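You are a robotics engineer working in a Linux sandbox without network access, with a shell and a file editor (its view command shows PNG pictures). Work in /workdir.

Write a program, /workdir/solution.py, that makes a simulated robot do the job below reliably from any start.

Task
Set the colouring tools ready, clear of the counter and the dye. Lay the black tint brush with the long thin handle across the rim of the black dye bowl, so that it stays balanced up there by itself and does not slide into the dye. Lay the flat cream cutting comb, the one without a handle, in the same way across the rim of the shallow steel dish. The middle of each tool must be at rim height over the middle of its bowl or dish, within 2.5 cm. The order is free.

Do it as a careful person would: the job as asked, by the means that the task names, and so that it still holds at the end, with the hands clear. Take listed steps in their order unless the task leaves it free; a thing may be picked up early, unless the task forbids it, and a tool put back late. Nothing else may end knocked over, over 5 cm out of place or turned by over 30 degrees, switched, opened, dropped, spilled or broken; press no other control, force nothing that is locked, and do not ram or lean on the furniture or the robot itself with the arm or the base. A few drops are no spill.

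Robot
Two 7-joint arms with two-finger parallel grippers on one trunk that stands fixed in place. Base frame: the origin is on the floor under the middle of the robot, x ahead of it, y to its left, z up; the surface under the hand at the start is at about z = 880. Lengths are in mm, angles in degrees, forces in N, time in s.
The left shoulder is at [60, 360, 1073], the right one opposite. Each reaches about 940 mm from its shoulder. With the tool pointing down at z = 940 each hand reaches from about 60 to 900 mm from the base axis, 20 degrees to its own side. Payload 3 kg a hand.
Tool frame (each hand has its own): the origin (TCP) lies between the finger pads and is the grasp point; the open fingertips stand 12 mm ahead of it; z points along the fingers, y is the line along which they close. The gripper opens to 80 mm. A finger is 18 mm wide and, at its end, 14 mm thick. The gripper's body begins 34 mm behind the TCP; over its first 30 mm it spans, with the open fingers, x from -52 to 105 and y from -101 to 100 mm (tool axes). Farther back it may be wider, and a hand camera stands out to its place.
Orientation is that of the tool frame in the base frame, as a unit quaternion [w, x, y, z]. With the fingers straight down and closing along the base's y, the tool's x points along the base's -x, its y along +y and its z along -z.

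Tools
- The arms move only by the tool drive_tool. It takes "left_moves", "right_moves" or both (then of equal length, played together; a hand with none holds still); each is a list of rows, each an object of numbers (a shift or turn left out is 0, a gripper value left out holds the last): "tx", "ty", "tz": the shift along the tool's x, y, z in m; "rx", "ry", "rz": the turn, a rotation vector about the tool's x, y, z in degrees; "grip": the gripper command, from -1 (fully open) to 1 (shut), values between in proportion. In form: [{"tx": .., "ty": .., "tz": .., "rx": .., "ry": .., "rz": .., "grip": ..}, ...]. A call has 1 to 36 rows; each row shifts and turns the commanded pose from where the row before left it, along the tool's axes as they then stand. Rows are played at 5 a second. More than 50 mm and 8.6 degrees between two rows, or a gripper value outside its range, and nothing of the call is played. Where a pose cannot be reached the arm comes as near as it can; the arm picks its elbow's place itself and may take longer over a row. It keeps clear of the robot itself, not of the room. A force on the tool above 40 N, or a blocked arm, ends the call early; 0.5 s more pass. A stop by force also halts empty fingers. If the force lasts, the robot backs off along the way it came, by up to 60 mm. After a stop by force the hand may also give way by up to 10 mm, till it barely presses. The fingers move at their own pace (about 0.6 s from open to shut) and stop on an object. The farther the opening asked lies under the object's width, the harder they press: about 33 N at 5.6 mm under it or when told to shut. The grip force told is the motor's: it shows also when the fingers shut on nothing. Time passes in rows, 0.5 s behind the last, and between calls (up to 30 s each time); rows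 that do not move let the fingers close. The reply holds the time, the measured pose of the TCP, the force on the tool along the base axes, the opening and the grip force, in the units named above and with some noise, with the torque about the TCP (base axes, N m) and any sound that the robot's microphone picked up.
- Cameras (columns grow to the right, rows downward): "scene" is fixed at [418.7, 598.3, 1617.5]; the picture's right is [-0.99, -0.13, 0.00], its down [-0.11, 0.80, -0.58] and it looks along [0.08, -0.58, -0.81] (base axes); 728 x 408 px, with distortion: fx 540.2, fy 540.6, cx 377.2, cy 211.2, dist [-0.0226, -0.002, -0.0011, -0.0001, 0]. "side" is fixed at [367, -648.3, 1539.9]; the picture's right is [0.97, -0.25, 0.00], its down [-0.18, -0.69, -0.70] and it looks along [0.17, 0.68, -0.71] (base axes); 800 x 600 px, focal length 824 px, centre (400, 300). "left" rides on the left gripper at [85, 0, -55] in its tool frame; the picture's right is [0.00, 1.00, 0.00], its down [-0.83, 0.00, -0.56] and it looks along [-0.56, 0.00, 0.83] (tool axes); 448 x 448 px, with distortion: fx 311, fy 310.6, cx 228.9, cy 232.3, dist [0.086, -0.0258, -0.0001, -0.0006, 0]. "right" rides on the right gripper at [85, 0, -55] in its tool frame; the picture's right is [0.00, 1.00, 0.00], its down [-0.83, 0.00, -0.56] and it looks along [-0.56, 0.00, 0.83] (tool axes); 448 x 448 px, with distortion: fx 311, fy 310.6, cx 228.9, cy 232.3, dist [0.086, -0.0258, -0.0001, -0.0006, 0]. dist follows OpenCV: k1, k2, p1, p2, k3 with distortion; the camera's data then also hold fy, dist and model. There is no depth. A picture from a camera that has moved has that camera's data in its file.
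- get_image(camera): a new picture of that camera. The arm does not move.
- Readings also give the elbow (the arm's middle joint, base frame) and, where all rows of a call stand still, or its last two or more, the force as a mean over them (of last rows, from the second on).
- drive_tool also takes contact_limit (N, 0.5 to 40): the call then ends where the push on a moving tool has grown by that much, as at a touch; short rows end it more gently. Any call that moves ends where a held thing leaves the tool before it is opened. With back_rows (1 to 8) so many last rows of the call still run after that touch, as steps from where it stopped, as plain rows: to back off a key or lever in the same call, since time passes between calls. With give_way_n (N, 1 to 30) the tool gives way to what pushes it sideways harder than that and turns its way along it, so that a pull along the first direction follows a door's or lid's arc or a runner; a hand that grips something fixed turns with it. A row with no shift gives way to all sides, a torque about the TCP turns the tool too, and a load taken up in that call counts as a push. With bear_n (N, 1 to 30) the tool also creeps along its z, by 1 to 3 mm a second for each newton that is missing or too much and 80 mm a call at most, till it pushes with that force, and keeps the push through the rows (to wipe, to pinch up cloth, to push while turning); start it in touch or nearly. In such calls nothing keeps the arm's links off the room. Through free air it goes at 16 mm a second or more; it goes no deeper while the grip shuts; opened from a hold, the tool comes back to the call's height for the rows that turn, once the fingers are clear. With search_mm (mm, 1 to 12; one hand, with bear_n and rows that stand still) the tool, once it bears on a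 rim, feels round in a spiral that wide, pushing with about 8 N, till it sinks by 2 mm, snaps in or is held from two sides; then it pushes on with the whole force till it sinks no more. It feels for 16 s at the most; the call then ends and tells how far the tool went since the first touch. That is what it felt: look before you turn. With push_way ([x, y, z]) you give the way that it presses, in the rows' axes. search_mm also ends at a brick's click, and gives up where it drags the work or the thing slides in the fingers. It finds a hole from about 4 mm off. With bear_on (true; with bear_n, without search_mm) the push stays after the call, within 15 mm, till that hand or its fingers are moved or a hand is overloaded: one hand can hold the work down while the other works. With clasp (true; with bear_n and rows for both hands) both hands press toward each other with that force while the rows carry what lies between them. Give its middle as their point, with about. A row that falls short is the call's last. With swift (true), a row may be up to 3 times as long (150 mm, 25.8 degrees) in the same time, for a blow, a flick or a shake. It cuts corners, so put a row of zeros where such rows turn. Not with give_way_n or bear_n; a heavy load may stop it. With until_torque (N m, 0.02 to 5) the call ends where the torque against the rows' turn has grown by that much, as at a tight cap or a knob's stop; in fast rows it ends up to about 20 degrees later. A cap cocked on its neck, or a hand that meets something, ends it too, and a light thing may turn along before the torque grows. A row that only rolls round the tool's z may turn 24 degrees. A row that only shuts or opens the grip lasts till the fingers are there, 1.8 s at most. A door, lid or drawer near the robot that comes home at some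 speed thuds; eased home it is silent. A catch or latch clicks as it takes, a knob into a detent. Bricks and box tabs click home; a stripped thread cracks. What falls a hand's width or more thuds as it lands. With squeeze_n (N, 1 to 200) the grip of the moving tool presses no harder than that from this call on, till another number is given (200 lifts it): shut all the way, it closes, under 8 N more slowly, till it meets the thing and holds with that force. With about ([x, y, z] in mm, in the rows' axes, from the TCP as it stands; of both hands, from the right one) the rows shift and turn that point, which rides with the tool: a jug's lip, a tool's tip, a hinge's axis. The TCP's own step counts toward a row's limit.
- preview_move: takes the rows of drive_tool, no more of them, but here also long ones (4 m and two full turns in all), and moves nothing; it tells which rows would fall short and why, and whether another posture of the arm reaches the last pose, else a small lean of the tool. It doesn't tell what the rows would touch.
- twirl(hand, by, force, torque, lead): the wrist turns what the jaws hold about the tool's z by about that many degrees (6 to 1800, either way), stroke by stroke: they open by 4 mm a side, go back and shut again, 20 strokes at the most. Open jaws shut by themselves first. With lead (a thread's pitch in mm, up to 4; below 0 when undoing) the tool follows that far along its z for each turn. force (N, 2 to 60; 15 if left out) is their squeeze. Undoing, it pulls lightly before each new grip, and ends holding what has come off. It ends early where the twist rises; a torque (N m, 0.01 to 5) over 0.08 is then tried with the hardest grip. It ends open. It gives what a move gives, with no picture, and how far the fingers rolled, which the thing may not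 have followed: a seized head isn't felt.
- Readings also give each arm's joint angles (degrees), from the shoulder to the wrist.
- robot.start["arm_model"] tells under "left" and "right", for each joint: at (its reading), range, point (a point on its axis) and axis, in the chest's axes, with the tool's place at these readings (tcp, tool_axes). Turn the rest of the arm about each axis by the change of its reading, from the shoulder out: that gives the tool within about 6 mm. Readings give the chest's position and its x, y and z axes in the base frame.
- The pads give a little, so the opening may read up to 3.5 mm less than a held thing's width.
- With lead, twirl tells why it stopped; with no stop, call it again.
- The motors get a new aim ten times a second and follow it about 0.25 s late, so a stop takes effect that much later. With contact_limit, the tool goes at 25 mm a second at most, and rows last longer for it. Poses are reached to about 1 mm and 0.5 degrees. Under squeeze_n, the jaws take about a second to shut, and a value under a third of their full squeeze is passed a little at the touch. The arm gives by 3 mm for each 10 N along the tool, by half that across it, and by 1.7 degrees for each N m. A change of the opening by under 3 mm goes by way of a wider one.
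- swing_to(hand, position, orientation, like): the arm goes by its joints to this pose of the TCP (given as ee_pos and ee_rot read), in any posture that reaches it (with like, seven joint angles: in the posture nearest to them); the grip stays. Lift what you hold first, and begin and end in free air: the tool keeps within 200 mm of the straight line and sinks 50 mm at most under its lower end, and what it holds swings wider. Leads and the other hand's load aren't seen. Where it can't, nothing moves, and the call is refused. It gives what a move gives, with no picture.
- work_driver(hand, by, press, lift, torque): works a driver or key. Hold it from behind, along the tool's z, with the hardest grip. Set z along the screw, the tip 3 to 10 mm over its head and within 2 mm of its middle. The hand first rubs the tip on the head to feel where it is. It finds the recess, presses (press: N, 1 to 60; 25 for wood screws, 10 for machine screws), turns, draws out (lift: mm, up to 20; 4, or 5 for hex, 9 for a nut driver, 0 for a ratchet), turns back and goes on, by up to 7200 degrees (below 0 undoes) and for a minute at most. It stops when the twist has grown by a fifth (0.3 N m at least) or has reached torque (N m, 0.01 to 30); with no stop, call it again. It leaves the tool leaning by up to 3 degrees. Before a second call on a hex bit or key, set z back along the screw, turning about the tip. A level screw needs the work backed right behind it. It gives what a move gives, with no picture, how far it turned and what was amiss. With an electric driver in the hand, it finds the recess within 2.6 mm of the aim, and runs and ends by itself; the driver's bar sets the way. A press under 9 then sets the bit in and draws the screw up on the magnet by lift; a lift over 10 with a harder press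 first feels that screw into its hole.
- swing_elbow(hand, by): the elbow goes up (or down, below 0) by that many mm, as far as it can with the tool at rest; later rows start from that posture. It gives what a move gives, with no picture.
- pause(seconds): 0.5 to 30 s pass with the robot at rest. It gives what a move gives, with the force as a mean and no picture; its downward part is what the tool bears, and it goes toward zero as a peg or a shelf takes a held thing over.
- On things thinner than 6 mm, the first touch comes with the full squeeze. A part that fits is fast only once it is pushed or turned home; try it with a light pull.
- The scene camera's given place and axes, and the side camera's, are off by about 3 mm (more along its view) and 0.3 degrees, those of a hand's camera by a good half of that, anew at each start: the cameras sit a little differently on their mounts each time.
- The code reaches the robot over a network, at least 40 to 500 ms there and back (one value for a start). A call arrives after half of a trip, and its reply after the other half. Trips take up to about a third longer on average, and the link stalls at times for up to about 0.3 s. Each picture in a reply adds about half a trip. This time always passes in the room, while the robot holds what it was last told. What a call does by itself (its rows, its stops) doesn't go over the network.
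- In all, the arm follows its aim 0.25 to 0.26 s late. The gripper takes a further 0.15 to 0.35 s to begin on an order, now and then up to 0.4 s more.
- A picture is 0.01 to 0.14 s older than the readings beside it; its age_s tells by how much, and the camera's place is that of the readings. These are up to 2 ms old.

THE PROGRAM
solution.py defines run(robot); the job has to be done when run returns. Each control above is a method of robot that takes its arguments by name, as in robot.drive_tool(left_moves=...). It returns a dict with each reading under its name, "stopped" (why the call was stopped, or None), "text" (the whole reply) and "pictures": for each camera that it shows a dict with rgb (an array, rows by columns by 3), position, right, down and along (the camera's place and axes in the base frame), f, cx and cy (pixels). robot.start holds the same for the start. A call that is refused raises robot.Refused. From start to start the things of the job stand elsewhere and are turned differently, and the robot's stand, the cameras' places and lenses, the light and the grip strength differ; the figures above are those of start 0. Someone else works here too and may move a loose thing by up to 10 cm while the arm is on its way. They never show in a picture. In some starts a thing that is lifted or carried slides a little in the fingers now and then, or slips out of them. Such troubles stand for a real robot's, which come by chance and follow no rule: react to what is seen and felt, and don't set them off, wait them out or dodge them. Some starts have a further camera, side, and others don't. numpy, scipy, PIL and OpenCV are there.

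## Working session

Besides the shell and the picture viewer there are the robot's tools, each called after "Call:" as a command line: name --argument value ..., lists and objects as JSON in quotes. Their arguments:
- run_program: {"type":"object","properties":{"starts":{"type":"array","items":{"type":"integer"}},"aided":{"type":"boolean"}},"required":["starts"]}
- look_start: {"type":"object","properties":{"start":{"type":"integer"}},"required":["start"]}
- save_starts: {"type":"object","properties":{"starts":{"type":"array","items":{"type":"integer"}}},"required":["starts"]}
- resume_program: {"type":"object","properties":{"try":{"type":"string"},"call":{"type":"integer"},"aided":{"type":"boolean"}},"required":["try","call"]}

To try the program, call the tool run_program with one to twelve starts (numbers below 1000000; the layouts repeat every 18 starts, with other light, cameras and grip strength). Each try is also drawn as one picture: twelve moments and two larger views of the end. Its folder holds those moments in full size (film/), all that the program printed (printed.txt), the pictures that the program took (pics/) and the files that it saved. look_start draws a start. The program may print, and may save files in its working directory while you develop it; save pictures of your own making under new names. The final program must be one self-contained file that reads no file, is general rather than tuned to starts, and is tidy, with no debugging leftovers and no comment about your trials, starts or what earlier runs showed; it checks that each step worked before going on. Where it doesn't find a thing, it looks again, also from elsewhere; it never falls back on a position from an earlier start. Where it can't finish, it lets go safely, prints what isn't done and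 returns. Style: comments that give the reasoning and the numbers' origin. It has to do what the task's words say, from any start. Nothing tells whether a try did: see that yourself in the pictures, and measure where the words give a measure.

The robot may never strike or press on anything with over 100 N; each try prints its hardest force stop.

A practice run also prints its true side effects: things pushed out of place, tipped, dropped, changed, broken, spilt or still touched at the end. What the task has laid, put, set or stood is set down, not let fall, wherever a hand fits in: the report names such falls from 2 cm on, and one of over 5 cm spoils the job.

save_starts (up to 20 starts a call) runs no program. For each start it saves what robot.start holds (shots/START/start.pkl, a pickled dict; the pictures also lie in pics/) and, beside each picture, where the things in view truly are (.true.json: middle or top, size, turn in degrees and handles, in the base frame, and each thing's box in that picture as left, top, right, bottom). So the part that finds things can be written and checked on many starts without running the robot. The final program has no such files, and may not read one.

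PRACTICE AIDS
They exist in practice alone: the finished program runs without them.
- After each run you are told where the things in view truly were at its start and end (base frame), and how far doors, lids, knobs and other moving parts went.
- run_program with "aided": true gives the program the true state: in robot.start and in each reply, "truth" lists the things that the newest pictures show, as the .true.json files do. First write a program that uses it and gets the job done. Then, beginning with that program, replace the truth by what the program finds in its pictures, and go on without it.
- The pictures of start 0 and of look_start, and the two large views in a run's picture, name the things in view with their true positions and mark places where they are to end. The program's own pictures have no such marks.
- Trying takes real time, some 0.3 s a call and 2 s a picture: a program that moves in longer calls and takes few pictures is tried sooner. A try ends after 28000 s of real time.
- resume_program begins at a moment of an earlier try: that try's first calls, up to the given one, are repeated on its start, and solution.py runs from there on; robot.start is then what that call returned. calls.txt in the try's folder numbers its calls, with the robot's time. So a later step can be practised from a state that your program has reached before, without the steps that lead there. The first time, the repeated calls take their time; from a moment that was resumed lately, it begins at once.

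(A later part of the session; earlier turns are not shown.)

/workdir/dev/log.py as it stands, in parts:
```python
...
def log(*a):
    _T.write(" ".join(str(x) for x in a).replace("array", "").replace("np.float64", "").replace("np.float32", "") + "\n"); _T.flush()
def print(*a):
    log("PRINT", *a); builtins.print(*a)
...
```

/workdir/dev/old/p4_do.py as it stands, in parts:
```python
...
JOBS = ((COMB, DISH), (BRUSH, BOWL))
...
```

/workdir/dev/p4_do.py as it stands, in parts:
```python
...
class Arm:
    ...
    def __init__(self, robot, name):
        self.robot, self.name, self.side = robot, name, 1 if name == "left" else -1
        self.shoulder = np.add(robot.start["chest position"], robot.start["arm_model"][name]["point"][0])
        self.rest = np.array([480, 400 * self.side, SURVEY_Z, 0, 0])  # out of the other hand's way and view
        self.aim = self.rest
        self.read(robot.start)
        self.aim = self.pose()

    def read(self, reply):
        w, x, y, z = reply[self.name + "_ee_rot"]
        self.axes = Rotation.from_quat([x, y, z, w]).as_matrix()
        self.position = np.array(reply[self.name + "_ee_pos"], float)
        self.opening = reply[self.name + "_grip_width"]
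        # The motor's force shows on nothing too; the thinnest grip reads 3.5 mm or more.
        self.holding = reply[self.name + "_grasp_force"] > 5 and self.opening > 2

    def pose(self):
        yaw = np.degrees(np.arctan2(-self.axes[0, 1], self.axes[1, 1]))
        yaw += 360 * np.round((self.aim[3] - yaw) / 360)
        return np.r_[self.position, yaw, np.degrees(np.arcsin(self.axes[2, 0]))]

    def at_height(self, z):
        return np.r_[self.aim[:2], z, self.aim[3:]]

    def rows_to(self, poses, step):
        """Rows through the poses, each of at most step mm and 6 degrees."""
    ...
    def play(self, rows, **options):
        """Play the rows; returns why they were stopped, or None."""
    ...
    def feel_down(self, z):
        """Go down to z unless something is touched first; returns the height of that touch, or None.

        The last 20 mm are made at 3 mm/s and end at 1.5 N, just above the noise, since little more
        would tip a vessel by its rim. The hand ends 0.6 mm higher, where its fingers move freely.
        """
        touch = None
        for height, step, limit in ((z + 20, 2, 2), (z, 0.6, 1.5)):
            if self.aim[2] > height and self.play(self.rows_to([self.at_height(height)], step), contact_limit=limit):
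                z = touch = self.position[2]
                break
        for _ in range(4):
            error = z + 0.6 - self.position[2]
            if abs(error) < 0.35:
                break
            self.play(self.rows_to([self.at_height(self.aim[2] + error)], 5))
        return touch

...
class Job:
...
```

```bash
cd /workdir; cat dev/p2_room.py dev/p3_plan.py; cat dev/build.sh; cat dev/log.py
```

```text
# -------------------------------------------------------------------------------------- the room


def stereo_points(a, b):
    """The points that two pictures of one hand camera, taken side by side, both show."""
    if (b.position - a.position) @ a.right < 0:
        a, b = b, a
    base = np.linalg.norm(b.position - a.position)
    across = (b.position - a.position) / base
    along = a.along - across * (a.along @ across)
    along /= np.linalg.norm(along)
    rows, columns = a.zones.shape
    f, most = a.data["f"], 128  # over a base of 70 mm, a shift of 128 px is 170 mm from the camera
    u, v = np.meshgrid(np.arange(-most, columns) - columns / 2, np.arange(rows) - rows / 2)
    rays = u[..., None] / f * across + v[..., None] / f * np.cross(along, across) + along
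    (rgb_a, zones_a), (rgb_b, zones_b) = (p.sample(p.rgb, p.position + 100 * rays) for p in (a, b))
    # P1 and P2 are OpenCV's advice for 5 x 5 blocks in colour.
    matcher = cv2.StereoSGBM_create(0, most, 5, P1=600, P2=2400, disp12MaxDiff=1, uniquenessRatio=10,
                                    speckleWindowSize=100, speckleRange=1, mode=cv2.STEREO_SGBM_MODE_HH)
    shift = matcher.compute(rgb_a, rgb_b) / 16.0
    partner = np.clip(np.round(np.arange(columns + most) - shift).astype(int), 0, columns + most - 1)
    good = (shift > 10) & (zones_a != HIDDEN) & (np.take_along_axis(zones_b, partner, 1) != HIDDEN)
    rays, shift = rays[good], shift[good]
    # The errors of the camera's mount offset all shifts alike; the counter tells by how much.
    excess = shift - f * base * rays[:, 2] / (COUNTER_Z - a.position[2])
    if np.any(np.abs(excess) < 3):
        shift = shift - np.median(excess[np.abs(excess) < 3])
    return a.position + rays * (f * base / shift)[:, None]


class Room:
    """What stands on the counter: the job's things by their places, and a map of all the rest."""

    CELL = 4.0
    CORNER = np.array([300.0, -680.0, COUNTER_Z])  # the map spans all that the hands can reach
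    SHAPE = (200, 340, 32)

    def __init__(self, pairs):
        self.clouds = [(a, b, stereo_points(a, b)) for a, b in pairs]
        self.places = {}
        level = [np.isfinite(self.tops(cloud[np.abs(cloud[:, 2] - COUNTER_Z) < 5])) for _, _, cloud in self.clouds]
        level = ndimage.binary_opening(np.sum(level, axis=0) >= 2, iterations=3)
        counter = np.zeros(self.SHAPE[:2], np.uint8)
        if level.any():
            cv2.fillConvexPoly(counter, cv2.convexHull(cv2.findNonZero(level.astype(np.uint8))), 1)
        self.inland = ndimage.distance_transform_edt(counter) * self.CELL  # how far from its edge
        self.map_clutter()

    def cells(self, points):
        size = points.shape[-1]
        index = np.floor((points - self.CORNER[:size].astype(np.float32)) / self.CELL).astype(np.int32)
        return tuple(np.clip(index[..., k], 0, self.SHAPE[k] - 1) for k in range(size))

    def tops(self, cloud):
        top = np.full(self.SHAPE[:2], -np.inf)
        np.maximum.at(top, self.cells(cloud[:, :2]), cloud[:, 2] - COUNTER_Z)
        return ndimage.maximum_filter(top, 3)

    def map_clutter(self):
        """Map all but the things in places. Those are left out with what stereo makes of them: dye,
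        steel and the comb's teeth fool it, and it smears a rim up to 35 mm outward."""
        tops = []
        for a, b, cloud in self.clouds:
            keep = np.ones(len(cloud), bool)
            for place in self.places.values():
                keep &= ~a.covers(place.hull(12), cloud) & ~b.covers(place.hull(12), cloud)
                if place.thing.round:
                    d = cloud - place.position
                    keep &= (np.hypot(d[:, 0], d[:, 1]) > place.thing.radius + 35) | (d[:, 2] > 10)
            tops.append(self.tops(cloud[keep]))
        height = np.sort(tops, axis=0)[-2]  # two pairs of pictures must agree
        # What is taller than the vessels is gone round, never over. The ground behind it is unseen
        # and counts as taken, as do gaps of under 60 mm beside it.
        tall = np.maximum.accumulate(ndimage.binary_opening(height > 60), axis=0)
        tall = ndimage.minimum_filter1d(ndimage.maximum_filter1d(tall, 15, axis=1), 15, axis=1)
        # Stereo is good to about 8 mm in height: lower bumps are noise, and higher ones get that much more.
        self.top = np.where(tall, np.inf, np.where(ndimage.binary_opening(height > 8), height + 8, -np.inf))
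        solid = self.top[..., None] > np.arange(self.SHAPE[2]) * self.CELL
        self.gap = (ndimage.distance_transform_edt(~solid, (1, 1, UPWARD)) * self.CELL).astype(np.float32)

    def clearance(self, points):
        """How far the points are from anything. Rims are known to the millimetre in height, so one
        that none of the points lies below is not in their way."""
        gap, lowest = self.gap[self.cells(points)], points[..., 2].min()
        for thing, place in self.places.items():
            if not thing.round or lowest < thing.rim_z - 1:
                gap = np.minimum(gap, place.distance(points))
        return gap

    def mark_vessels(self, pictures):
        for picture, (thing, place) in itertools.product(pictures, self.places.items()):
            if thing.round:
                picture.mark(place.hull(2), VESSEL)

    def possible(self, place):
        """Whether a thing could be there: over the counter, and in no vessel or tall thing."""
        cell = self.cells(place.position[:2])
        if place.thing.round:
            others = [other.position[:2] for other in self.places.values() if other.thing.round]
            return self.inland[cell] > 30 and all(np.linalg.norm(place.position[:2] - other) > 100 for other in others)
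        return self.inland[cell] > 0 and self.top[cell] < np.inf

    def find_things(self, cameras, disturbed):
        """Fill places from the pictures. disturbed tells where tools were last that may have fallen."""
        middle, span = (710, 0), (290, 540)  # as far as the hands reach over the counter
        self.places = {}
        for vessel in (BOWL, DISH):
            place = locate(cameras, vessel, middle, span, [(vessel.rim_z, 0, 0)], self.possible)
            if place and place.score > vessel.sure:
                self.places[vessel] = place
        self.mark_vessels(sum(cameras, []))
        self.map_clutter()
        vessels = list(self.places.values())
        for tool, _ in JOBS:
            headings = np.arange(0, tool.period, 3.0)
            found = [locate(cameras, tool, middle, span, [(COUNTER_Z, h, 0) for h in headings], self.possible)]
            for rim in vessels:
                poses = [(rim.position[2], h, 0) for h in headings]
                found.append(locate(cameras, tool, rim.position, (55, 55), poses, self.possible))
            best = max(filter(None, found), key=lambda place: place.score, default=None)
            if tool in disturbed:
                # A fallen tool may lean on something, its lower end on the counter or held up a little.
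                poses = [(COUNTER_Z + foot + tool.length / 2 * abs(np.sin(np.radians(pitch))), heading, pitch)
                         for foot in (1, 10, 20) for heading in headings for pitch in range(-30, 31, 5)]
                place = locate(cameras, tool, disturbed[tool], (90, 90), poses, self.possible, leaning=True)
                # With so many more poses to choose from, it has to fit clearly better than a level one.
                if place and (best is None or place.score > best.score + 0.06):
                    best, place.propped = place, True
            if best and best.score > tool.sure:
                self.places[tool] = best
        self.map_clutter()


# -------------------------------------------------------------------------------------- planning

SURVEY_Z = COUNTER_Z + 330  # above the bottles and cans, and low enough to see the comb's edges sharply
HOVER = 65  # the empty hand comes and goes this far above a tool, which clears the higher rim
LIFT = 42  # a tool is carried this far above its rest: room for it to droop by 14 degrees, yet a fall of under 50
CAMERA = np.array([85, 0, -55])  # in the tool frame; it looks 34 degrees forward of the fingers


def hand_axes(yaw, tilt):
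    """Fingers down, closing along y, at yaw 0; a tilt above 0 raises the camera's side."""
    return turn_z(yaw) @ np.diag([-1.0, 1.0, -1.0]) @ turn_y(tilt)


def box_points(x, y, z, spacing=17):
    """Points on a box's faces, but for the one at its least z."""
    ticks = [np.linspace(low, high, int(np.ceil((high - low) / spacing)) + 1) for low, high in (x, y, z)]
    grid = np.stack(np.meshgrid(*ticks, indexing="ij"), -1)
    inner = np.zeros(grid.shape[:3], bool)
    inner[1:-1, 1:-1, :-1] = True
    return grid[~inner]


def hand_parts(opening):
    """The hand as convex parts in the tool frame, from its description and measured in pictures of it."""
    tip, root = opening / 2 + 15, opening / 2 + 27
    fingers = [box_points((-10, 10), (-tip, tip), (11, 12)), box_points((-11, 11), (-root, root), (-20, -19))]
    body = [box_points((-19, 19), (-102, 102), (-108, -34), 25), box_points((-19, 19), (-102, 102), (-35, -34), 13),
            box_points((-32, 32), (-45, 45), (-50, -49))]
    flange = [(46 * np.cos(a), 46 * np.sin(a), z) for a in np.radians(range(0, 360, 30)) for z in (-110, -200, -285)]
    socket = box_points((-52, -32), (-17, 17), (-82, -46))
    camera = box_points((73, 107), (-14, 14), (-85, -52))
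    buttons = box_points((-75, -30), (30, 75), (-150, -113), 25)
    return [np.vstack(fingers), np.vstack(body), np.array(flange), socket, camera, buttons]


class Carrier:
    """A hand and its load as one rigid body that moves level. A state is the (x, y, z, yaw) of its
    origin: the TCP, or else the middle of the underside of the tool that it holds or goes for."""

    def __init__(self, arm, tilt, opening, tcp=(0, 0, 0), load=()):
        self.arm, self.tilt, self.tcp = arm, tilt, np.array(tcp, float)
        self.axes = hand_axes(0, tilt)
        self.points = np.vstack([self.tcp + np.vstack(hand_parts(opening)) @ self.axes.T, *load])

    @staticmethod
    def carried(states, points):
        states, (x, y, z) = np.asarray(states, np.float32), np.asarray(points, np.float32).T
        c, s = np.cos(np.radians(states[:, 3:])), np.sin(np.radians(states[:, 3:]))
        return np.stack([c * x - s * y, s * x + c * y, 0 * c + z], -1) + states[:, None, :3]

    def pose(self, state):
        """The hand's (x, y, z, yaw, tilt) in a state."""
        return np.r_[state[:3] + turn_z(state[3]) @ self.tcp, state[3], self.tilt]

    def skeleton(self, states):
        """The TCP, the wrist and points from there to the shoulder. By the arm's model the wrist lies
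        207 mm behind the TCP and 88 mm off the tool's axis, on the shoulder's side."""
        tcp, back = np.moveaxis(self.carried(states, [self.tcp, self.tcp - 207 * self.axes[:, 2]]), 1, 0)
        axis, out = (tcp - back) / 207, back - self.arm.shoulder
        out = out - axis * np.sum(out * axis, 1, keepdims=True)
        wrist = back - 88 * out / np.linalg.norm(out, axis=1, keepdims=True)
        return np.concatenate([tcp[:, None], np.linspace(wrist, self.arm.shoulder, 8, axis=1)], 1)

    def strain(self, states):
        """A cost for nearing the arm's limits. The wrist gets 720 mm from the shoulder at most, and the
        last joint lets the hand's yaw go from 209 degrees inward to 119 outward of the arm's bearing."""
        reach = self.skeleton(states)[:, 1] - self.arm.shoulder
        stretch = np.linalg.norm(reach, axis=1)
        roll = self.arm.side * (states[:, 3] - np.degrees(np.arctan2(reach[:, 1], reach[:, 0])))
        spare = np.minimum(roll + 209, 119 - roll)
        cost = (np.maximum(stretch - 670, 0) / 25) ** 2 + (np.maximum(25 - spare, 0) / 15) ** 2
        return np.where((stretch < 708) & (stretch > 250) & (spare > 6), cost, np.inf)

    def cost(self, room, states):
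        """The strain, and a cost for coming within 35 mm of anything; 5 mm is the error of the map."""
        cost = self.strain(states)
        reached = np.flatnonzero(np.isfinite(cost))
        for first in range(0, len(reached), 1000):
            chunk = reached[first:first + 1000]
            forearm = room.gap[room.cells(self.skeleton(states[chunk])[:, 1:4])].min(1) - 85  # its radius, amply
            gap = np.minimum(room.clearance(self.carried(states[chunk], self.points)).min(1), forearm)
            cost[chunk] += np.where(gap > 5, (np.maximum(35 - gap, 0) / 12) ** 2, np.inf)
        return cost


class Grip:
    """A way to hold a tool by its edges: where along it, which way round, and how the hand leans to it.

    The fingertips end level with the tool's underside, so that they stay above the counter and the
    rim. A propped tool's height is less sure, so there they reach 6 mm deeper. A sliding grip has the
    shut fingertips on the tool's back instead; it fits in where the 200 mm wide hand cannot straddle it.
    """

    def __init__(self, arm, place, site, flip, tilt, sliding=False):
        tool, lean, turn = place.thing, np.radians(tilt), turn_z(-flip)
        self.arm, self.tool, self.flip, self.sliding = arm, tool, flip, sliding
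        self.key, self.width = (arm, tool, site, flip), tool.width_at(site)
        self.cost = tool.sites[site] + (tilt / 14) ** 2  # a leaning pad holds by its corner only
        if sliding:
            self.opening, self.depth, self.lift = 0, -tool.thickness, 0
        else:  # 12 mm a side is over twice the error of a tool's place
            self.opening, self.depth, self.lift = self.width + 24, 6 * place.propped, LIFT
        # The fingertips are 12 mm ahead of the TCP, and their corners 9 mm to either side.
        tcp = turn @ [site, 0, -self.depth] + [12 * np.sin(lean), 0, 12 * np.cos(lean) + 9 * abs(np.sin(lean))]
        slope = -place.pitch if flip else place.pitch
        self.empty = Carrier(arm, tilt - slope, self.opening, turn_y(-slope) @ tcp)
        self.loaded = Carrier(arm, tilt, self.opening, tcp, [tool.footprint @ turn.T])
        # On the way it may swing down in the fingers, and must not sweep things along then.
        sag = np.outer(np.abs(tool.footprint[:, 0] - site) / tool.length, [0, 0, self.lift])
        self.drooping = Carrier(arm, tilt, self.opening, tcp, [(tool.footprint - sag) @ turn.T])

    def rate(self, room, carrier, spots, yaw):
        """The cost and the state at each spot (x, y, z, heading, cost) of the tool, with the wrist
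        wound either way round from the yaw at which it comes."""
        states = np.array([np.c_[spots[:, :3], (spots[:, 3] + self.flip) % 360 - turn] for turn in (0, 360)])
        costs = spots[:, 4] + np.abs(states[..., 3] - yaw) / 200
        costs += [carrier.strain(wound + [0, 0, HOVER, 0]) for wound in states]
        reached = np.isfinite(costs)
        costs[reached] += carrier.cost(room, states[reached])
        return costs.min(0), states[costs.argmin(0), np.arange(len(spots))]

    def best_state(self, room, carrier, spots, yaw):
        costs, states = self.rate(room, carrier, spots, yaw)
        return costs.min(), states[costs.argmin()]


def spots_across(rim):
    """A tool may lie across a rim at any heading. 10 mm off the middle is a last resort."""
    shifts = [(0, 0, 0)] + [(*(10 * normal), 8) for normal in rim.thing.normals[::15]]
    x, y, z = rim.position
    return np.array([(x + dx, y + dy, z, heading, cost) for dx, dy, cost in shifts for heading in range(0, 360, 5)])


def spots_aside(room, tool, near, headings=range(0, 360, 30)):
    """Spots well inside the counter, the better the more room they leave and the nearer they are."""
    cells = np.argwhere(room.inland[::4, ::4] > 30) * 4
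    states = np.array([(*(room.CORNER[:2] + room.CELL * cell), COUNTER_Z, heading)
                       for cell in cells for heading in headings])
    points = Carrier.carried(states, tool.footprint)
    gap, inland = room.clearance(points).min(1), room.inland[room.cells(points[..., :2])].min(1)
    cost = (np.maximum(80 - gap, 0) / 30) ** 2 + (np.maximum(60 - inland, 0) / 20) ** 2
    cost += np.linalg.norm(states[:, :3] - near, axis=1) / 200
    spots = np.c_[states, np.where((gap > 10) & (inland > 20), cost, np.inf)]
    return spots[np.argsort(spots[:, 4])[:1000]]


def spots_free(room, arms, place):
    """Spots within a short slide of a hemmed-in tool, rated also by how well it can be gripped there."""
    tool = place.thing
    spots = spots_aside(room, tool, place.position, [place.heading])
    distance = np.linalg.norm(spots[:, :3] - place.position, axis=1)
    spots[:, 4] += np.where((distance > 20) & (distance < 150), distance / 50, np.inf)
    grips = [Grip(arm, place, site, flip, 0) for arm, site, flip in itertools.product(arms, tool.sites, (0, 180))]
    spots[:, 4] = np.min([grip.rate(room, grip.empty, spots, 0)[0] + grip.cost for grip in grips], axis=0)
    return spots


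def plan_path(room, carrier, start, goal, over_counter=False):
    """Close states from start to goal, all at the goal's height and clear of everything, or None.
    A load had better stay over the counter, in case it slips."""
    start = np.r_[start[:2], goal[2], start[3]]

    def costs(states):
        outside = np.maximum(60 - room.inland[room.cells(states[:, :2])], 0)
        return carrier.cost(room, states) + over_counter * (outside / 15) ** 2

    def length(step):
        return np.linalg.norm(step * [1, 1, 1, 1.5], axis=-1)  # a degree moves a tool's end by about 1.5 mm

    def leg(a, b, spacing):
        return np.linspace(a, b, int(length(b - a) / spacing) + 2)[1:]

    def leg_cost(a, b):
        return (length(b - a) + 1e-6) * (1 + costs(leg(a, b, 8)).mean())

    if leg_cost(start, goal) <= (length(goal - start) + 1) * (1.2 + costs(np.array([start, goal])).max()) < np.inf:
        return np.vstack([start, leg(start, goal, 18)])
    # Else the cheapest way on a lattice of x, y and yaw that holds both ends and some room around them.
    ticks = []
    for k, step, around in ((0, 20, 160), (1, 20, 100), (3, 15, 45)):
        (low, high), beyond = sorted((start[k], goal[k])), np.arange(step, around + 1, step)
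        between = np.linspace(low, high, int((high - low) / step) + 2)
        ticks.append(np.unique(np.r_[low - beyond, between, high + beyond]))
    x, y, yaw = np.meshgrid(*ticks, indexing="ij")
    states = np.stack([x, y, np.full_like(x, goal[2]), yaw], -1).reshape(-1, 4)
    first, last = (np.argmin(length(states - end)) for end in (start, goal))
    cost = costs(states)
    cost[first] = min(cost[first], 10)  # the hand is there already, however tight it is
    index = np.arange(len(states)).reshape(x.shape)
    neighbours = np.lib.stride_tricks.sliding_window_view(np.pad(index, 1, constant_values=-1), (3, 3, 3))
    a, b = np.repeat(index, 27), neighbours.ravel()
    keep = (b > a) & np.isfinite(cost[a] + cost[b])
    a, b = a[keep], b[keep]
    weights = length(states[a] - states[b]) * (1 + (cost[a] + cost[b]) / 2) + 1e-6
    graph = sparse.csr_matrix((weights, (a, b)), (len(states),) * 2)
    total, onward = dijkstra(graph, directed=False, indices=last, return_predecessors=True)
    if np.isinf(total[first]):
        return None
    nodes = [first]
    while nodes[-1] != last:
        nodes.append(onward[nodes[-1]])
    # Cut the lattice's corners wherever that costs no more.
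    path = [start]
    while len(nodes) > 1:
        cuts = (k for k in range(len(nodes) - 1, 1, -1)
                if leg_cost(states[nodes[0]], states[nodes[k]]) <= 1.03 * (total[nodes[0]] - total[nodes[k]]))
        nodes = nodes[next(cuts, 1):]
        path.extend(leg(path[-1], states[nodes[0]], 18))


def plan_transfer(room, arms, place, spots, failures, sliding=False):
    """The best (grip, pick, way, lay) that takes a tool from its place to one of the spots, or None."""
    tool, here = place.thing, np.array([[*place.position, place.heading, 0]])
    picks, plans = [], []
    flips = range(0, 360, 90 if sliding else 180)
    for arm, site, flip, tilt in itertools.product(arms, tool.sites, flips, range(-20, 21, 10)):
        grip = Grip(arm, place, site, flip, tilt, sliding)
        if abs(grip.empty.tilt) <= 25:
            cost, pick = grip.best_state(room, grip.empty, here, 0)
            # One failure may be chance; a grip that has failed twice gives way to others.
            picks.append((cost + grip.cost + 0.8 * failures[grip.key] ** 2, grip, pick))
    for cost, grip, pick in sorted(picks, key=lambda option: option[0]):
        if cost + spots[:, 4].min() >= min([plan[0] for plan in plans], default=np.inf):
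            break
        lay_cost, lay = grip.best_state(room, grip.loaded, spots, pick[3])
        if cost + lay_cost < min([plan[0] for plan in plans], default=np.inf):
            height = max(pick[2] + tool.length / 2 * abs(place.axes[2, 0]), lay[2]) + grip.lift
            way = plan_path(room, grip.drooping, pick, np.r_[lay[:2], height, lay[3]], True)
            if way is not None:
                plans.append((cost + lay_cost, grip, pick, way, lay))
    return plans[-1][1:] if plans else None


def plan_viewpoint(room, watcher, rim, worker, way):
    """A pose from which the idle hand sees much of a rim past the working hand at the end of its way,
    and keeps 250 mm from that arm all along it."""
    busy = cKDTree(worker.skeleton(way)[..., :2].reshape(-1, 2))
    hand = cKDTree(worker.carried(way[-1:], worker.points)[0])
    circle = rim.position + np.pad(rim.thing.points[::3], ((0, 0), (0, 1)))
    options = []
    for back, out in itertools.product(range(0, 251, 50), range(120, 541, 60)):
        state = np.array([rim.position[0] - back, rim.position[1] + watcher.side * out, SURVEY_Z,
                          -watcher.side * np.degrees(np.arctan2(out, back))])
        slant = np.arctan2(np.hypot(back, out) + CAMERA[0], SURVEY_Z - CAMERA[2] - rim.position[2])
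        viewer = Carrier(watcher, 36 - np.degrees(slant), watcher.opening)
        camera = viewer.carried([state], [viewer.axes @ CAMERA])[0, 0]
        rays = np.linspace(circle, camera, 25)
        seen = np.mean((hand.query(rays)[0].min(0) > 15) & (room.gap[room.cells(rays)].min(0) > 0))
        crowding = max(250 - busy.query(viewer.skeleton([state])[0, :, :2])[0].min(), 0) / 10
        dimness = np.linalg.norm(camera - rim.position) / 100 / (seen + 0.05)
        options.append((dimness + crowding + viewer.cost(room, state[None])[0], viewer.pose(state)))
    return min(options, key=lambda option: option[0])[1]
cd /workdir; cat dev/p1_see.py dev/p2_room.py dev/p3_plan.py dev/p4_do.py > solution.py
[ "$1" = dev ] && cat dev/log.py $2 >> solution.py
python3 -m py_compile solution.py


# ---- development logging ----
import pickle, builtins, traceback, time
_L = []; _T = open("log.txt", "w"); _P = []
def log(*a):
    _T.write(" ".join(str(x) for x in a).replace("array", "").replace("np.float64", "").replace("np.float32", "") + "\n"); _T.flush()
def print(*a):
    log("PRINT", *a); builtins.print(*a)
class _Proxy:
    def __init__(s, r): s.r = r; s.start = r.start; s.Refused = r.Refused; s.n = 0; s.truth = {}; s.t = 0; s.quiet = False
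    def __getattr__(s, name):
        def call(**k):
            rep = getattr(s.r, name)(**k); s.n += 1; s.t = rep.get("time", s.t)
            _L.append((s.n, name, k, dict(rep)))
            if name == "drive_tool" and (not s.quiet or rep["stopped"]):
                h = [h for h in ("left", "right") if h + "_moves" in k][0]
                extra = [l for l in rep["text"].split("\n") if not l.startswith(("left", "right", "chest", "time", "stop", "stops"))]
                log(f"   #{s.n} t{s.t} {h} n{len(k[h+'_moves'])}", rep[h + "_ee_pos"], "F", rep[h + "_ft_force"], "w", rep[h + "_grip_width"], rep[h + "_grasp_force"], (rep["stopped"] or "").split("; the comm")[0].replace("the force on the tool changed by as much as was asked", "TOUCH")[:90], extra or "")
            for t in rep.get("truth", []):
                if t["name"] in ("lid", "handled comb") or "size" not in t: continue
                v = np.array(t["centre"] + [t["yaw"], t["tilt"]])
                if t["name"] in s.truth and np.abs(s.truth[t["name"]] - v).max() > 2.5: log(f"   TRUTH #{s.n}", t["name"], v)
                elif t["name"] in s.truth: continue
                s.truth[t["name"]] = v
            return rep
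        return call
_NM = {"tint brush": "tint brush", "cutting comb": "cutting comb", "dye bowl": "tint bowl", "steel dish": "coin dish"}
def TRUE(thing):
    v = _P[0].truth[_NM[thing.name]]
    return Place(thing, (v[0], v[1], thing.rim_z if thing.round else v[2] - (4 if thing is BRUSH else 2)), v[3])
def _wrap(owner, name, after):
    f = owner[name] if isinstance(owner, dict) else getattr(owner, name)
    def g(*a, **k):
        t = time.process_time(); r = f(*a, **k); after(r, time.process_time() - t, *a); return r
    owner.__setitem__(name, g) if isinstance(owner, dict) else setattr(owner, name, g)
def _found(r, t, room, cameras, hints):
    log("FOUND #%d" % _P[0].n, "%.0fs" % t, len(cameras[0]), [h.name for h in hints])
    for th, p in room.places.items():
        log("    ", th.name, np.round(p.position), "h %.0f p %.0f" % (p.heading, p.pitch), "score %.2f" % p.score, "PROPPED" * p.propped, _P[0].truth.get(_NM[th.name], ""))
_wrap(Room, "find_things", _found)
_wrap(globals(), "plan_transfer", lambda r, t, *a: log("PLAN %.1fs" % t, r and (r[0].arm.name, r[0].key[2:], "tilt", r[0].loaded.tilt, round(r[0].empty.tilt), np.round(r[1]), len(r[2]), np.round(r[3]))))
_wrap(globals(), "plan_viewpoint", lambda r, t, *a: log("VIEW %.1fs" % t, np.round(r)))
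_wrap(globals(), "stands_still", lambda r, t, *a: log("STILL", r))
def _fits(r, t, picture, place):
    if place.thing is COMB: return log("FITS comb", r, teeth_misfit(picture, place))
    poses = [(place.position[2], place.heading, 0)]
    here = match([picture], place.thing, place.position, (8, 8), poses, 1.5)[0]
    other = [p for p in match([picture], place.thing, place.position, (105, 105), poses, 1.5) if np.linalg.norm(p.position - place.position) > 12][:1]
    log("FITS", place.thing.name, r, "here %.2f" % here.score, np.round(here.position - place.position)[:2], [("%.2f" % p.score, np.round(p.position - place.position)[:2]) for p in other])
_wrap(globals(), "still_fits", _fits)
_sweep = Arm.sweep
def _quiet(self, x):
    _P[0].quiet = True
    try: return _sweep(self, x)
    finally: _P[0].quiet = False
Arm.sweep = _quiet
_run = run
def run(robot):
    t = time.time()
    _P.append(_Proxy(robot))
    try: _run(_P[0])
    except Exception: log(traceback.format_exc()); raise
    finally: pickle.dump((dict(robot.start), _L), open("log.pkl", "wb")); log("real time", time.time() - t)
```

```bash
cd /workdir; grep -n -E "^#?(3[5-9]|4[0-9]|5[0-9]|6[0-5]) " runs/013_start67/log.txt | cut -c1-260 | head -50; head -c 1500 runs/013_start67/log.txt
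```

```text
   #1 t1.9 left n6 [680.3, 116.0, 1210.1] F [-0.2, -0.9, -0.1] w 80.0 0.1  
   #2 t5.0 left n12 [480.6, 399.0, 1208.8] F [0.8, -0.4, 0.1] w 80.0 0.1  
   #4 t7.0 right n2 [561.4, -282.2, 1209.3] F [1.2, 0.5, 0.5] w 80.2 0.1  
   #5 t8.7 right n5 [480.0, -400.3, 1209.0] F [0.6, 0.0, 0.1] w 80.2 0.0  
FOUND #34 11s 6 []
     dye bowl [ 680. -230.  936.] h 0 p 0 score 0.93  [ 680. -230.  908.  -90.    0.]
     steel dish [646. -20. 911.] h 0 p 0 score 0.81  [644. -19. 895.  87.   0.]
     cutting comb [594. 195. 880.] h 102 p 0 score 0.82  [593. 195. 882. -78.   0.]
     tint brush [ 554. -282.  880.] h 270 p 0 score 0.74  [ 550. -280.  884.  -90.    0.]
PLAN 1.4s ('left', (75, 0), 'tilt', 10, 10, ([594., 195., 880., 102.]), 39, ([ 646.,  -20.,  911., -175.]))
VIEW 0.1s [ 646. -320. 1210.   90.  -11.]
   #35 t59.4 right n26 [645.8, -318.1, 1210.0] F [-0.1, -0.1, -0.1] w 80.2 0.1  
FITS steel dish True here 0.65 [2. 3.] [('0.39', ([ -2., -21.]))]
   #37 t61.2 left n2 [478.7, 400.9, 1210.3] F [-0.1, 0.3, 0.1] w 52.7 0.1  
   #38 t67.1 left n26 [576.5, 270.5, 958.4] F [-0.5, -0.4, -0.1] w 52.7 0.1  
   #39 t72.8 left n25 [577.5, 270.2, 911.2] F [-0.4, -0.4, -0.1] w 52.7 0.1  
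   #40 t79.6 left n34 [578.1, 270.1, 893.8] F [0.1, 0.6, 0.3] w 52.7 0.0 stopped in row 31 (left hand): TOUCH 
   #41 t80.5 left n1 [578.2, 270.2, 893.8] F [-0.1, 0.0, 0.7] w 52.7 0.1  
   #42 t81.3 left n1 [578.2, 270.1, 894.8] F [-0.4, -0.1, -0.3] w 52.7 0.0  
   #43 t82.2 left n1 [578.2, 270.1, 894.7] F [-0
```

```bash
cd /workdir; awk '/#43 /{f=1} f{print} /FOUND/&&f{c++} c>=1&&/PLAN/{exit}' runs/013_start67/log.txt | cut -c1-280; echo; grep -n -B12 -A8 "#216 " runs/013_start60/log.txt | cut -c1-260
```

```text
   #43 t82.2 left n1 [578.2, 270.1, 894.7] F [-0.5, 0.4, -0.8] w 52.7 0.0  
FITS comb True 0.0
   #45 t84.2 left n2 [578.0, 269.6, 894.6] F [0.6, 0.2, -0.1] w 28.0 29.0  
   #46 t86.7 left n9 [577.2, 271.0, 967.1] F [0.2, -0.3, -0.1] w 28.0 28.0  
   TRUTH #46 cutting comb [593. 196. 955. -78.   0.]
   #47 t90.1 left n36 [537.0, 156.3, 966.7] F [-0.1, -0.4, -0.1] w 0.1 20.0 stopped in row 14 (left hand): the held thing left the tool 
   TRUTH #47 cutting comb [ 500.  151.  882. -104.    0.]
   #48 t92.0 left n6 [537.4, 157.5, 1032.4] F [-0.4, -0.3, -0.4] w 0.1 20.6  
PRINT The cutting comb is not laid yet: the left arm was stopped: stopped in row 14 (left hand): the held thing left the tool; the commanded pose is now the measured one.
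   #49 t95.4 left n12 [537.3, 157.7, 1210.5] F [0.3, -0.3, 0.3] w 0.1 19.7  
   #50 t100.1 left n36 [515.9, 243.2, 1209.7] F [-0.6, -0.1, 0.0] w 0.1 20.3  
   #51 t101.0 left n15 [515.6, 243.1, 1210.1] F [-0.2, 0.4, -0.3] w 0.1 19.8  
PRINT The survey failed: the left arm fell short.
   #52 t107.2 left n27 [480.6, 399.8, 1210.5] F [-0.7, 0.2, -0.8] w 0.1 19.6  
   #54 t111.1 left n2 [479.7, 400.3, 1210.4] F [-0.2, 0.3, 0.0] w 80.1 0.1  
   #55 t117.0 right n26 [478.8, -398.7, 1209.9] F [-0.1, 0.2, -0.7] w 80.2 0.1  
   #56 t117.9 right n1 [479.0, -398.6, 1209.8] F [0.6, -1.2, -0.3] w 80.2 0.2  
FOUND #83 13s 6 []
     dye bowl [ 680. -230.  936.] h 0 p 0 score 0.89  [ 680. -230.  908.  -90.    0.]
     steel dish [646. -19. 911.] h 0 p 0 score 0.79  [644. -19. 895.  87.   0.]
     cutting comb [503. 151. 880.] h 76 p 0 score 0.79  [ 500.  151.  882. -104.    0.]
     tint brush [ 554. -282.  880.] h 269 p 0 score 0.72  [ 550. -280.  884.  -90.    0.]
FOUND #140 40s 18 ['cutting comb']
     dye bowl [ 681. -230.  936.] h 0 p 0 score 0.84  [ 680. -230.  908.  -90.    0.]
     steel dish [646. -19. 911.] h 0 p 0 score 0.78  [644. -19. 895.  87.   0.]
     cutting comb [502. 152. 880.] h 76 p 0 score 0.74  [ 500.  151.  882. -104.    0.]
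     tint brush [ 554. -282.  880.] h 270 p 0 score 0.75  [ 550. -280.  884.  -90.    0.]
PLAN 0.9s ('right', (0, 0), 'tilt', 0, 0, ([502., 152., 880.,  76.]), 17, ([646., -19., 911., 110.]))

85-VIEW 0.1s [ 681.   49. 1210.  -74.   -4.]
86-   #205 t328.7 left n24 [681.7, 50.6, 1212.0] F [-0.2, -0.2, -0.3] w 79.7 0.0  
87-FITS dye bowl True here 0.85 [0. 0.] [('0.28', ([-21.,  38.]))]
88-   #207 t330.2 right n2 [479.6, -398.7, 1211.0] F [-0.2, -0.7, -1.1] w 61.7 0.1  
89-   #208 t333.8 right n15 [652.6, -253.0, 958.0] F [1.0, -0.9, -0.2] w 61.7 0.0  
90-   #209 t339.4 right n25 [652.2, -252.4, 910.5] F [0.4, -0.4, -0.3] w 61.7 0.1  
91-   #210 t346.5 right n34 [653.3, -252.6, 892.4] F [-0.7, 0.5, 0.9] w 61.7 0.0 stopped in row 33 (right hand): TOUCH 
92-   #211 t347.3 right n1 [653.6, -252.6, 893.5] F [0.1, -0.1, -0.7] w 61.7 0.0  
93-   #212 t348.0 right n1 [652.9, -251.5, 892.3] F [-0.4, -1.1, -0.8] w 61.7 0.0  
94-   #213 t348.8 right n1 [653.1, -251.6, 893.8] F [-1.0, 0.1, 0.1] w 61.7 0.0  
95-   #214 t349.5 right n1 [654.3, -251.5, 892.2] F [0.5, 0.5, 1.6] w 61.4 0.1  
96-FITS tint brush True here 0.80 [-2. -2.] [('0.11', ([ 15., -68.]))]
97:   #216 t350.8 right n2 [653.8, -251.6, 892.3] F [0.2, -0.4, 0.7] w 40.4 0.1 stopped in row 1 (right hand): the force on the tool passed its limit at 40 N (the reading 
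98-   #217 t352.5 right n6 [652.9, -250.2, 957.3] F [-0.7, -0.6, -0.2] w 40.4 0.1  
99-PRINT The tint brush is not laid yet: the fingers did not close on it.
100-   #218 t357.9 left n24 [480.3, 400.5, 1212.4] F [-0.2, 1.2, 0.9] w 79.7 0.1  
101-   #219 t358.6 left n1 [480.4, 400.5, 1212.6] F [-0.9, 0.2, -1.3] w 79.7 0.1  
102-   #221 t363.0 right n15 [479.9, -398.9, 1209.5] F [-0.7, -0.1, -0.3] w 40.4 0.1  
103-   #222 t363.8 right n1 [480.3, -398.7, 1209.2] F [0.3, -1.2, 0.0] w 40.4 0.0  
104-   #224 t366.0 right n2 [480.3, -398.7, 1209.2] F [-0.8, -0.8, 0.5] w 79.9 0.1  
105-FOUND #253 11s 6 []
```

```bash
cd /workdir; python3 - <<'E'
import pickle, numpy as np, glob
from scipy.spatial.transform import Rotation
s,L=pickle.load(open('runs/013_start67/log.pkl','rb'))
print([k for k in s.keys()])
print([k for k in L[0][3].keys()])
worst=0
for f in sorted(glob.glob('runs/013_*/log.pkl')):
    s,L=pickle.load(open(f,'rb'))
    for n,name,k,r in L:
        if name=='get_image': continue
        for h,side in (('left',1),('right',-1)):
            w,x,y,z=r[h+'_ee_rot']; A=Rotation.from_quat([x,y,z,w]).as_matrix()
            yaw=np.degrees(np.arctan2(-A[0,1],A[1,1]))
            sh=np.add(s['chest position'],s['arm_model'][h]['point'][0])
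            d=np.array(r[h+'_ee_pos'])-sh
            key=[k for k in r if k.startswith(h) and 'joint' in k][0]
            g=np.degrees(np.arctan2(d[1],d[0]))+side*r[key][6]
            e=(yaw-g+180)%360-180
            if abs(e)>worst: worst=abs(e); print(f,n,h,round(yaw),round(g),round(e))
E
cat dev/x3.py dev/x4.py | head -80
```

```text
['stopped', 'text', 'time', 'left_ee_pos', 'left_ee_rot', 'left_ft_force', 'left_torque', 'left_grip_width', 'left_grasp_force', 'left_joint angles', 'left_elbow', 'right_ee_pos', 'right_ee_rot', 'right_ft_force', 'right_torque', 'right_grip_width', 'right_grasp_force', 'right_joint angles', 'right_elbow', 'chest position', 'chest axes', 'truth', 'pictures', 'arm_model']
['stopped', 'text', 'time', 'left_ee_pos', 'left_ee_rot', 'left_ft_force', 'left_torque', 'left_grip_width', 'left_grasp_force', 'left_joint angles', 'left_elbow', 'right_ee_pos', 'right_ee_rot', 'right_ft_force', 'right_torque', 'right_grip_width', 'right_grasp_force', 'right_joint angles', 'right_elbow', "left joints allow a turn about the tool's z of", 'chest position', 'chest axes', 'truth', 'pictures']
runs/013_start45/log.pkl 1 left 0 -3 3
runs/013_start45/log.pkl 35 right 36 40 -4
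runs/013_start45/log.pkl 37 right 36 40 -4
runs/013_start45/log.pkl 38 right 36 40 -4
runs/013_start45/log.pkl 48 left -40 -33 -6
runs/013_start45/log.pkl 49 left -50 -43 -7
runs/013_start45/log.pkl 50 left -50 -43 -7
runs/013_start45/log.pkl 51 left -50 -43 -7
runs/013_start45/log.pkl 55 left -50 -43 -7
runs/013_start56/log.pkl 35 right 82 90 -7
runs/013_start56/log.pkl 36 right 82 90 -8
runs/013_start56/log.pkl 38 right 82 90 -8
runs/013_start56/log.pkl 39 right 82 90 -8
runs/013_start56/log.pkl 40 right 82 90 -8
runs/013_start56/log.pkl 41 right 82 90 -8
runs/013_start56/log.pkl 42 right 82 90 -8
runs/013_start56/log.pkl 57 left 0 9 -9
runs/013_start56/log.pkl 58 left 0 10 -10
runs/013_start56/log.pkl 269 left 0 11 -10
runs/013_start59/log.pkl 33 left -65 -75 11
runs/013_start59/log.pkl 36 left -65 -75 11
runs/013_start59/log.pkl 80 left -77 -92 15
runs/013_start59/log.pkl 81 left -77 -96 19
runs/013_start59/log.pkl 82 left -77 -98 21
runs/013_start59/log.pkl 86 left -77 -98 21
runs/013_start61/log.pkl 40 left 102 78 25
runs/013_start61/log.pkl 41 left 102 74 28
runs/013_start61/log.pkl 42 left 102 72 30
runs/013_start61/log.pkl 43 left 102 72 30
runs/013_start67/log.pkl 50 left 161 104 57
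runs/013_start67/log.pkl 51 left 161 104 57
def _run(robot):
    job = Job(robot); job.survey(); arm = job.arms[1]; room = job.room; room.places.pop(BRUSH)
    for site, flip, tilt in ((85, 180, 0), (70, 180, -20), (5, 180, 0), (-35, 180, 0), (-75, 180, 10), (-90, 180, 20), (85, 0, 20)):
        robot.get_image(camera="scene"); arm.look()
        place = TRUE(BRUSH); place.position[2] = 880
        grip = Grip(arm, place, site, flip, tilt)
        cost, state = grip.best_state(room, grip.empty, np.array([[*place.position, place.heading, 0]]), 0)
        log("SITE", site, flip, tilt, "cost", cost, "width", grip.width, place.position)
        if np.isinf(cost): continue
        try:
            way = np.vstack([np.linspace(state, state + [-10, -70, 0, 15], 5), np.linspace(state + [-10, -70, 0, 15], state, 5)]) + [0, 0, 30, 0]
            job.pick(grip, place, state, way[0]); arm.look()
            job.carry(grip, way, state)
        except Setback as s:
            log("SETBACK", s)
            if arm.holding: arm.feel_down(COUNTER_Z + grip.loaded.tcp[2] - 3)
        job.let_go(grip)
    job.park(arm)
def _run(robot):
    job = Job(robot); arm = job.arms[0]
    for a in job.arms: job.park(a)
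    arm.move(np.array([520, 250, SURVEY_Z, 0, 0])); arm.look()
    arm.set_opening(0)
    for site, tilt, force, d in ((0, 0, 4, (-40, 0, 0)), (60, -20, 4, (30, 0, 0)), (-60, -10, 2, (-40, 0, 0)), (0, -20, 8, (30, 20, 15)), (-75, 0, 0, (-30, 0, 0)), (0, -20, 0, (30, 0, -15)), (0, 0, 3, (0, 40, 0))):
        robot.get_image(camera="scene"); arm.look()
        place = TRUE(COMB); p = place.position + place.axes @ [site, 0, 0]; yaw = (place.heading + 180) % 180 - 90
        lean = np.radians(tilt)
        tcp = np.r_[p[:2], 884] + turn_z(yaw) @ [12 * np.sin(lean), 0, 12 * np.cos(lean) + 9 * abs(np.sin(lean))]
        pose = np.r_[tcp, yaw, tilt]
        arm.move(pose + [0, 0, 60, 0, 0]); touch = arm.feel_down(tcp[2] - 6)
        log("SITE", site, tilt, force, d, "touch", touch and touch - tcp[2], "from", place.position, place.heading)
        goal = arm.aim + [d[0], d[1], 0, d[2], 0]
        if force: arm.play([{}] * 5 + arm.rows_to([goal], 5) + [{}], bear_n=force)
        else:
            arm.move(arm.at_height(arm.aim[2] - 1.8)); arm.play(arm.rows_to([goal - [0, 0, 1.8, 0, 0]], 5))
        arm.aim = arm.pose()
        arm.move(arm.at_height(arm.aim[2] + 100)); robot.get_image(camera="scene"); arm.look()
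        after = TRUE(COMB); log("MOVED", after.position + after.axes @ [site, 0, 0] - p, after.heading - place.heading)
    job.park(arm)
```

```bash
cd /workdir; python3 - <<'E'
import re
p='dev/p4_do.py'; s=open(p).read()
s=s.replace('''        self.aim = self.rest
        self.read(robot.start)
''','''        self.read(robot.start)
''')
s=s.replace('''        self.opening = reply[self.name + "_grip_width"]
''','''        self.roll = reply[self.name + "_joint angles"][6]
        self.opening = reply[self.name + "_grip_width"]
''')
s=s.replace('''        yaw = np.degrees(np.arctan2(-self.axes[0, 1], self.axes[1, 1]))
        yaw += 360 * np.round((self.aim[3] - yaw) / 360)
''','''        """The measured pose. Its yaw runs on past 180 degrees, the way the last joint is wound."""
        x, y, _ = self.position - self.shoulder
        yaw = np.degrees(np.arctan2(-self.axes[0, 1], self.axes[1, 1]))
        yaw += 360 * np.round((np.degrees(np.arctan2(y, x)) + self.side * self.roll - yaw) / 360)
''')
s=s.replace('''        would tip a vessel by its rim. The hand ends 0.6 mm higher, where its fingers move freely.
''','''        would tip a vessel by its rim. The hand ends about 0.7 mm higher, where its fingers move freely.
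''')
s=s.replace('''        for _ in range(4):
            error = z + 0.6 - self.position[2]
            if abs(error) < 0.35:
                break
            self.play(self.rows_to([self.at_height(self.aim[2] + error)], 5))
''','''        # Each move lands some 0.6 mm off by chance, so only half the error is made up at a time. Fingers that
        # shut on the counter jam, so at least 0.3 mm must stay free; the margin above that grows with each miss.
        for margin in np.linspace(0.4, 0.9, 10):
            error = z + 0.3 + margin - self.position[2]
            if abs(error) < margin:
                break
            self.play(self.rows_to([self.at_height(self.aim[2] + error / 2)], 5))
''')
open(p,'w').write(s)
E
cat > dev/x5.py <<'E'
_across = spots_across
_count = collections.Counter()
_SHIFT = {}
def spots_across(rim):
    spots = _across(rim); _count[rim.thing] += 1
    if rim.thing not in _SHIFT or _SHIFT[rim.thing]:
        seed = int(abs(_P[0].start["left_ee_pos"][0]) * 10)
        a = np.random.RandomState(seed + int(rim.thing.radius)).uniform(0, 6.28)
        spots[:, :2] += 27 * np.array([np.cos(a), np.sin(a)]); log("SHIFTED", rim.thing.name, np.degrees(a))
    return spots
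_carry = Job.carry
def carry(self, grip, way, goal):
    r = _carry(self, grip, way, goal)
    if goal[2] > 900: _SHIFT[dict(JOBS)[grip.tool]] = False
    return r
Job.carry = carry
E
sh dev/build.sh dev dev/x5.py; awk 'length>120' dev/p*.py
```

```text
(no output)
```

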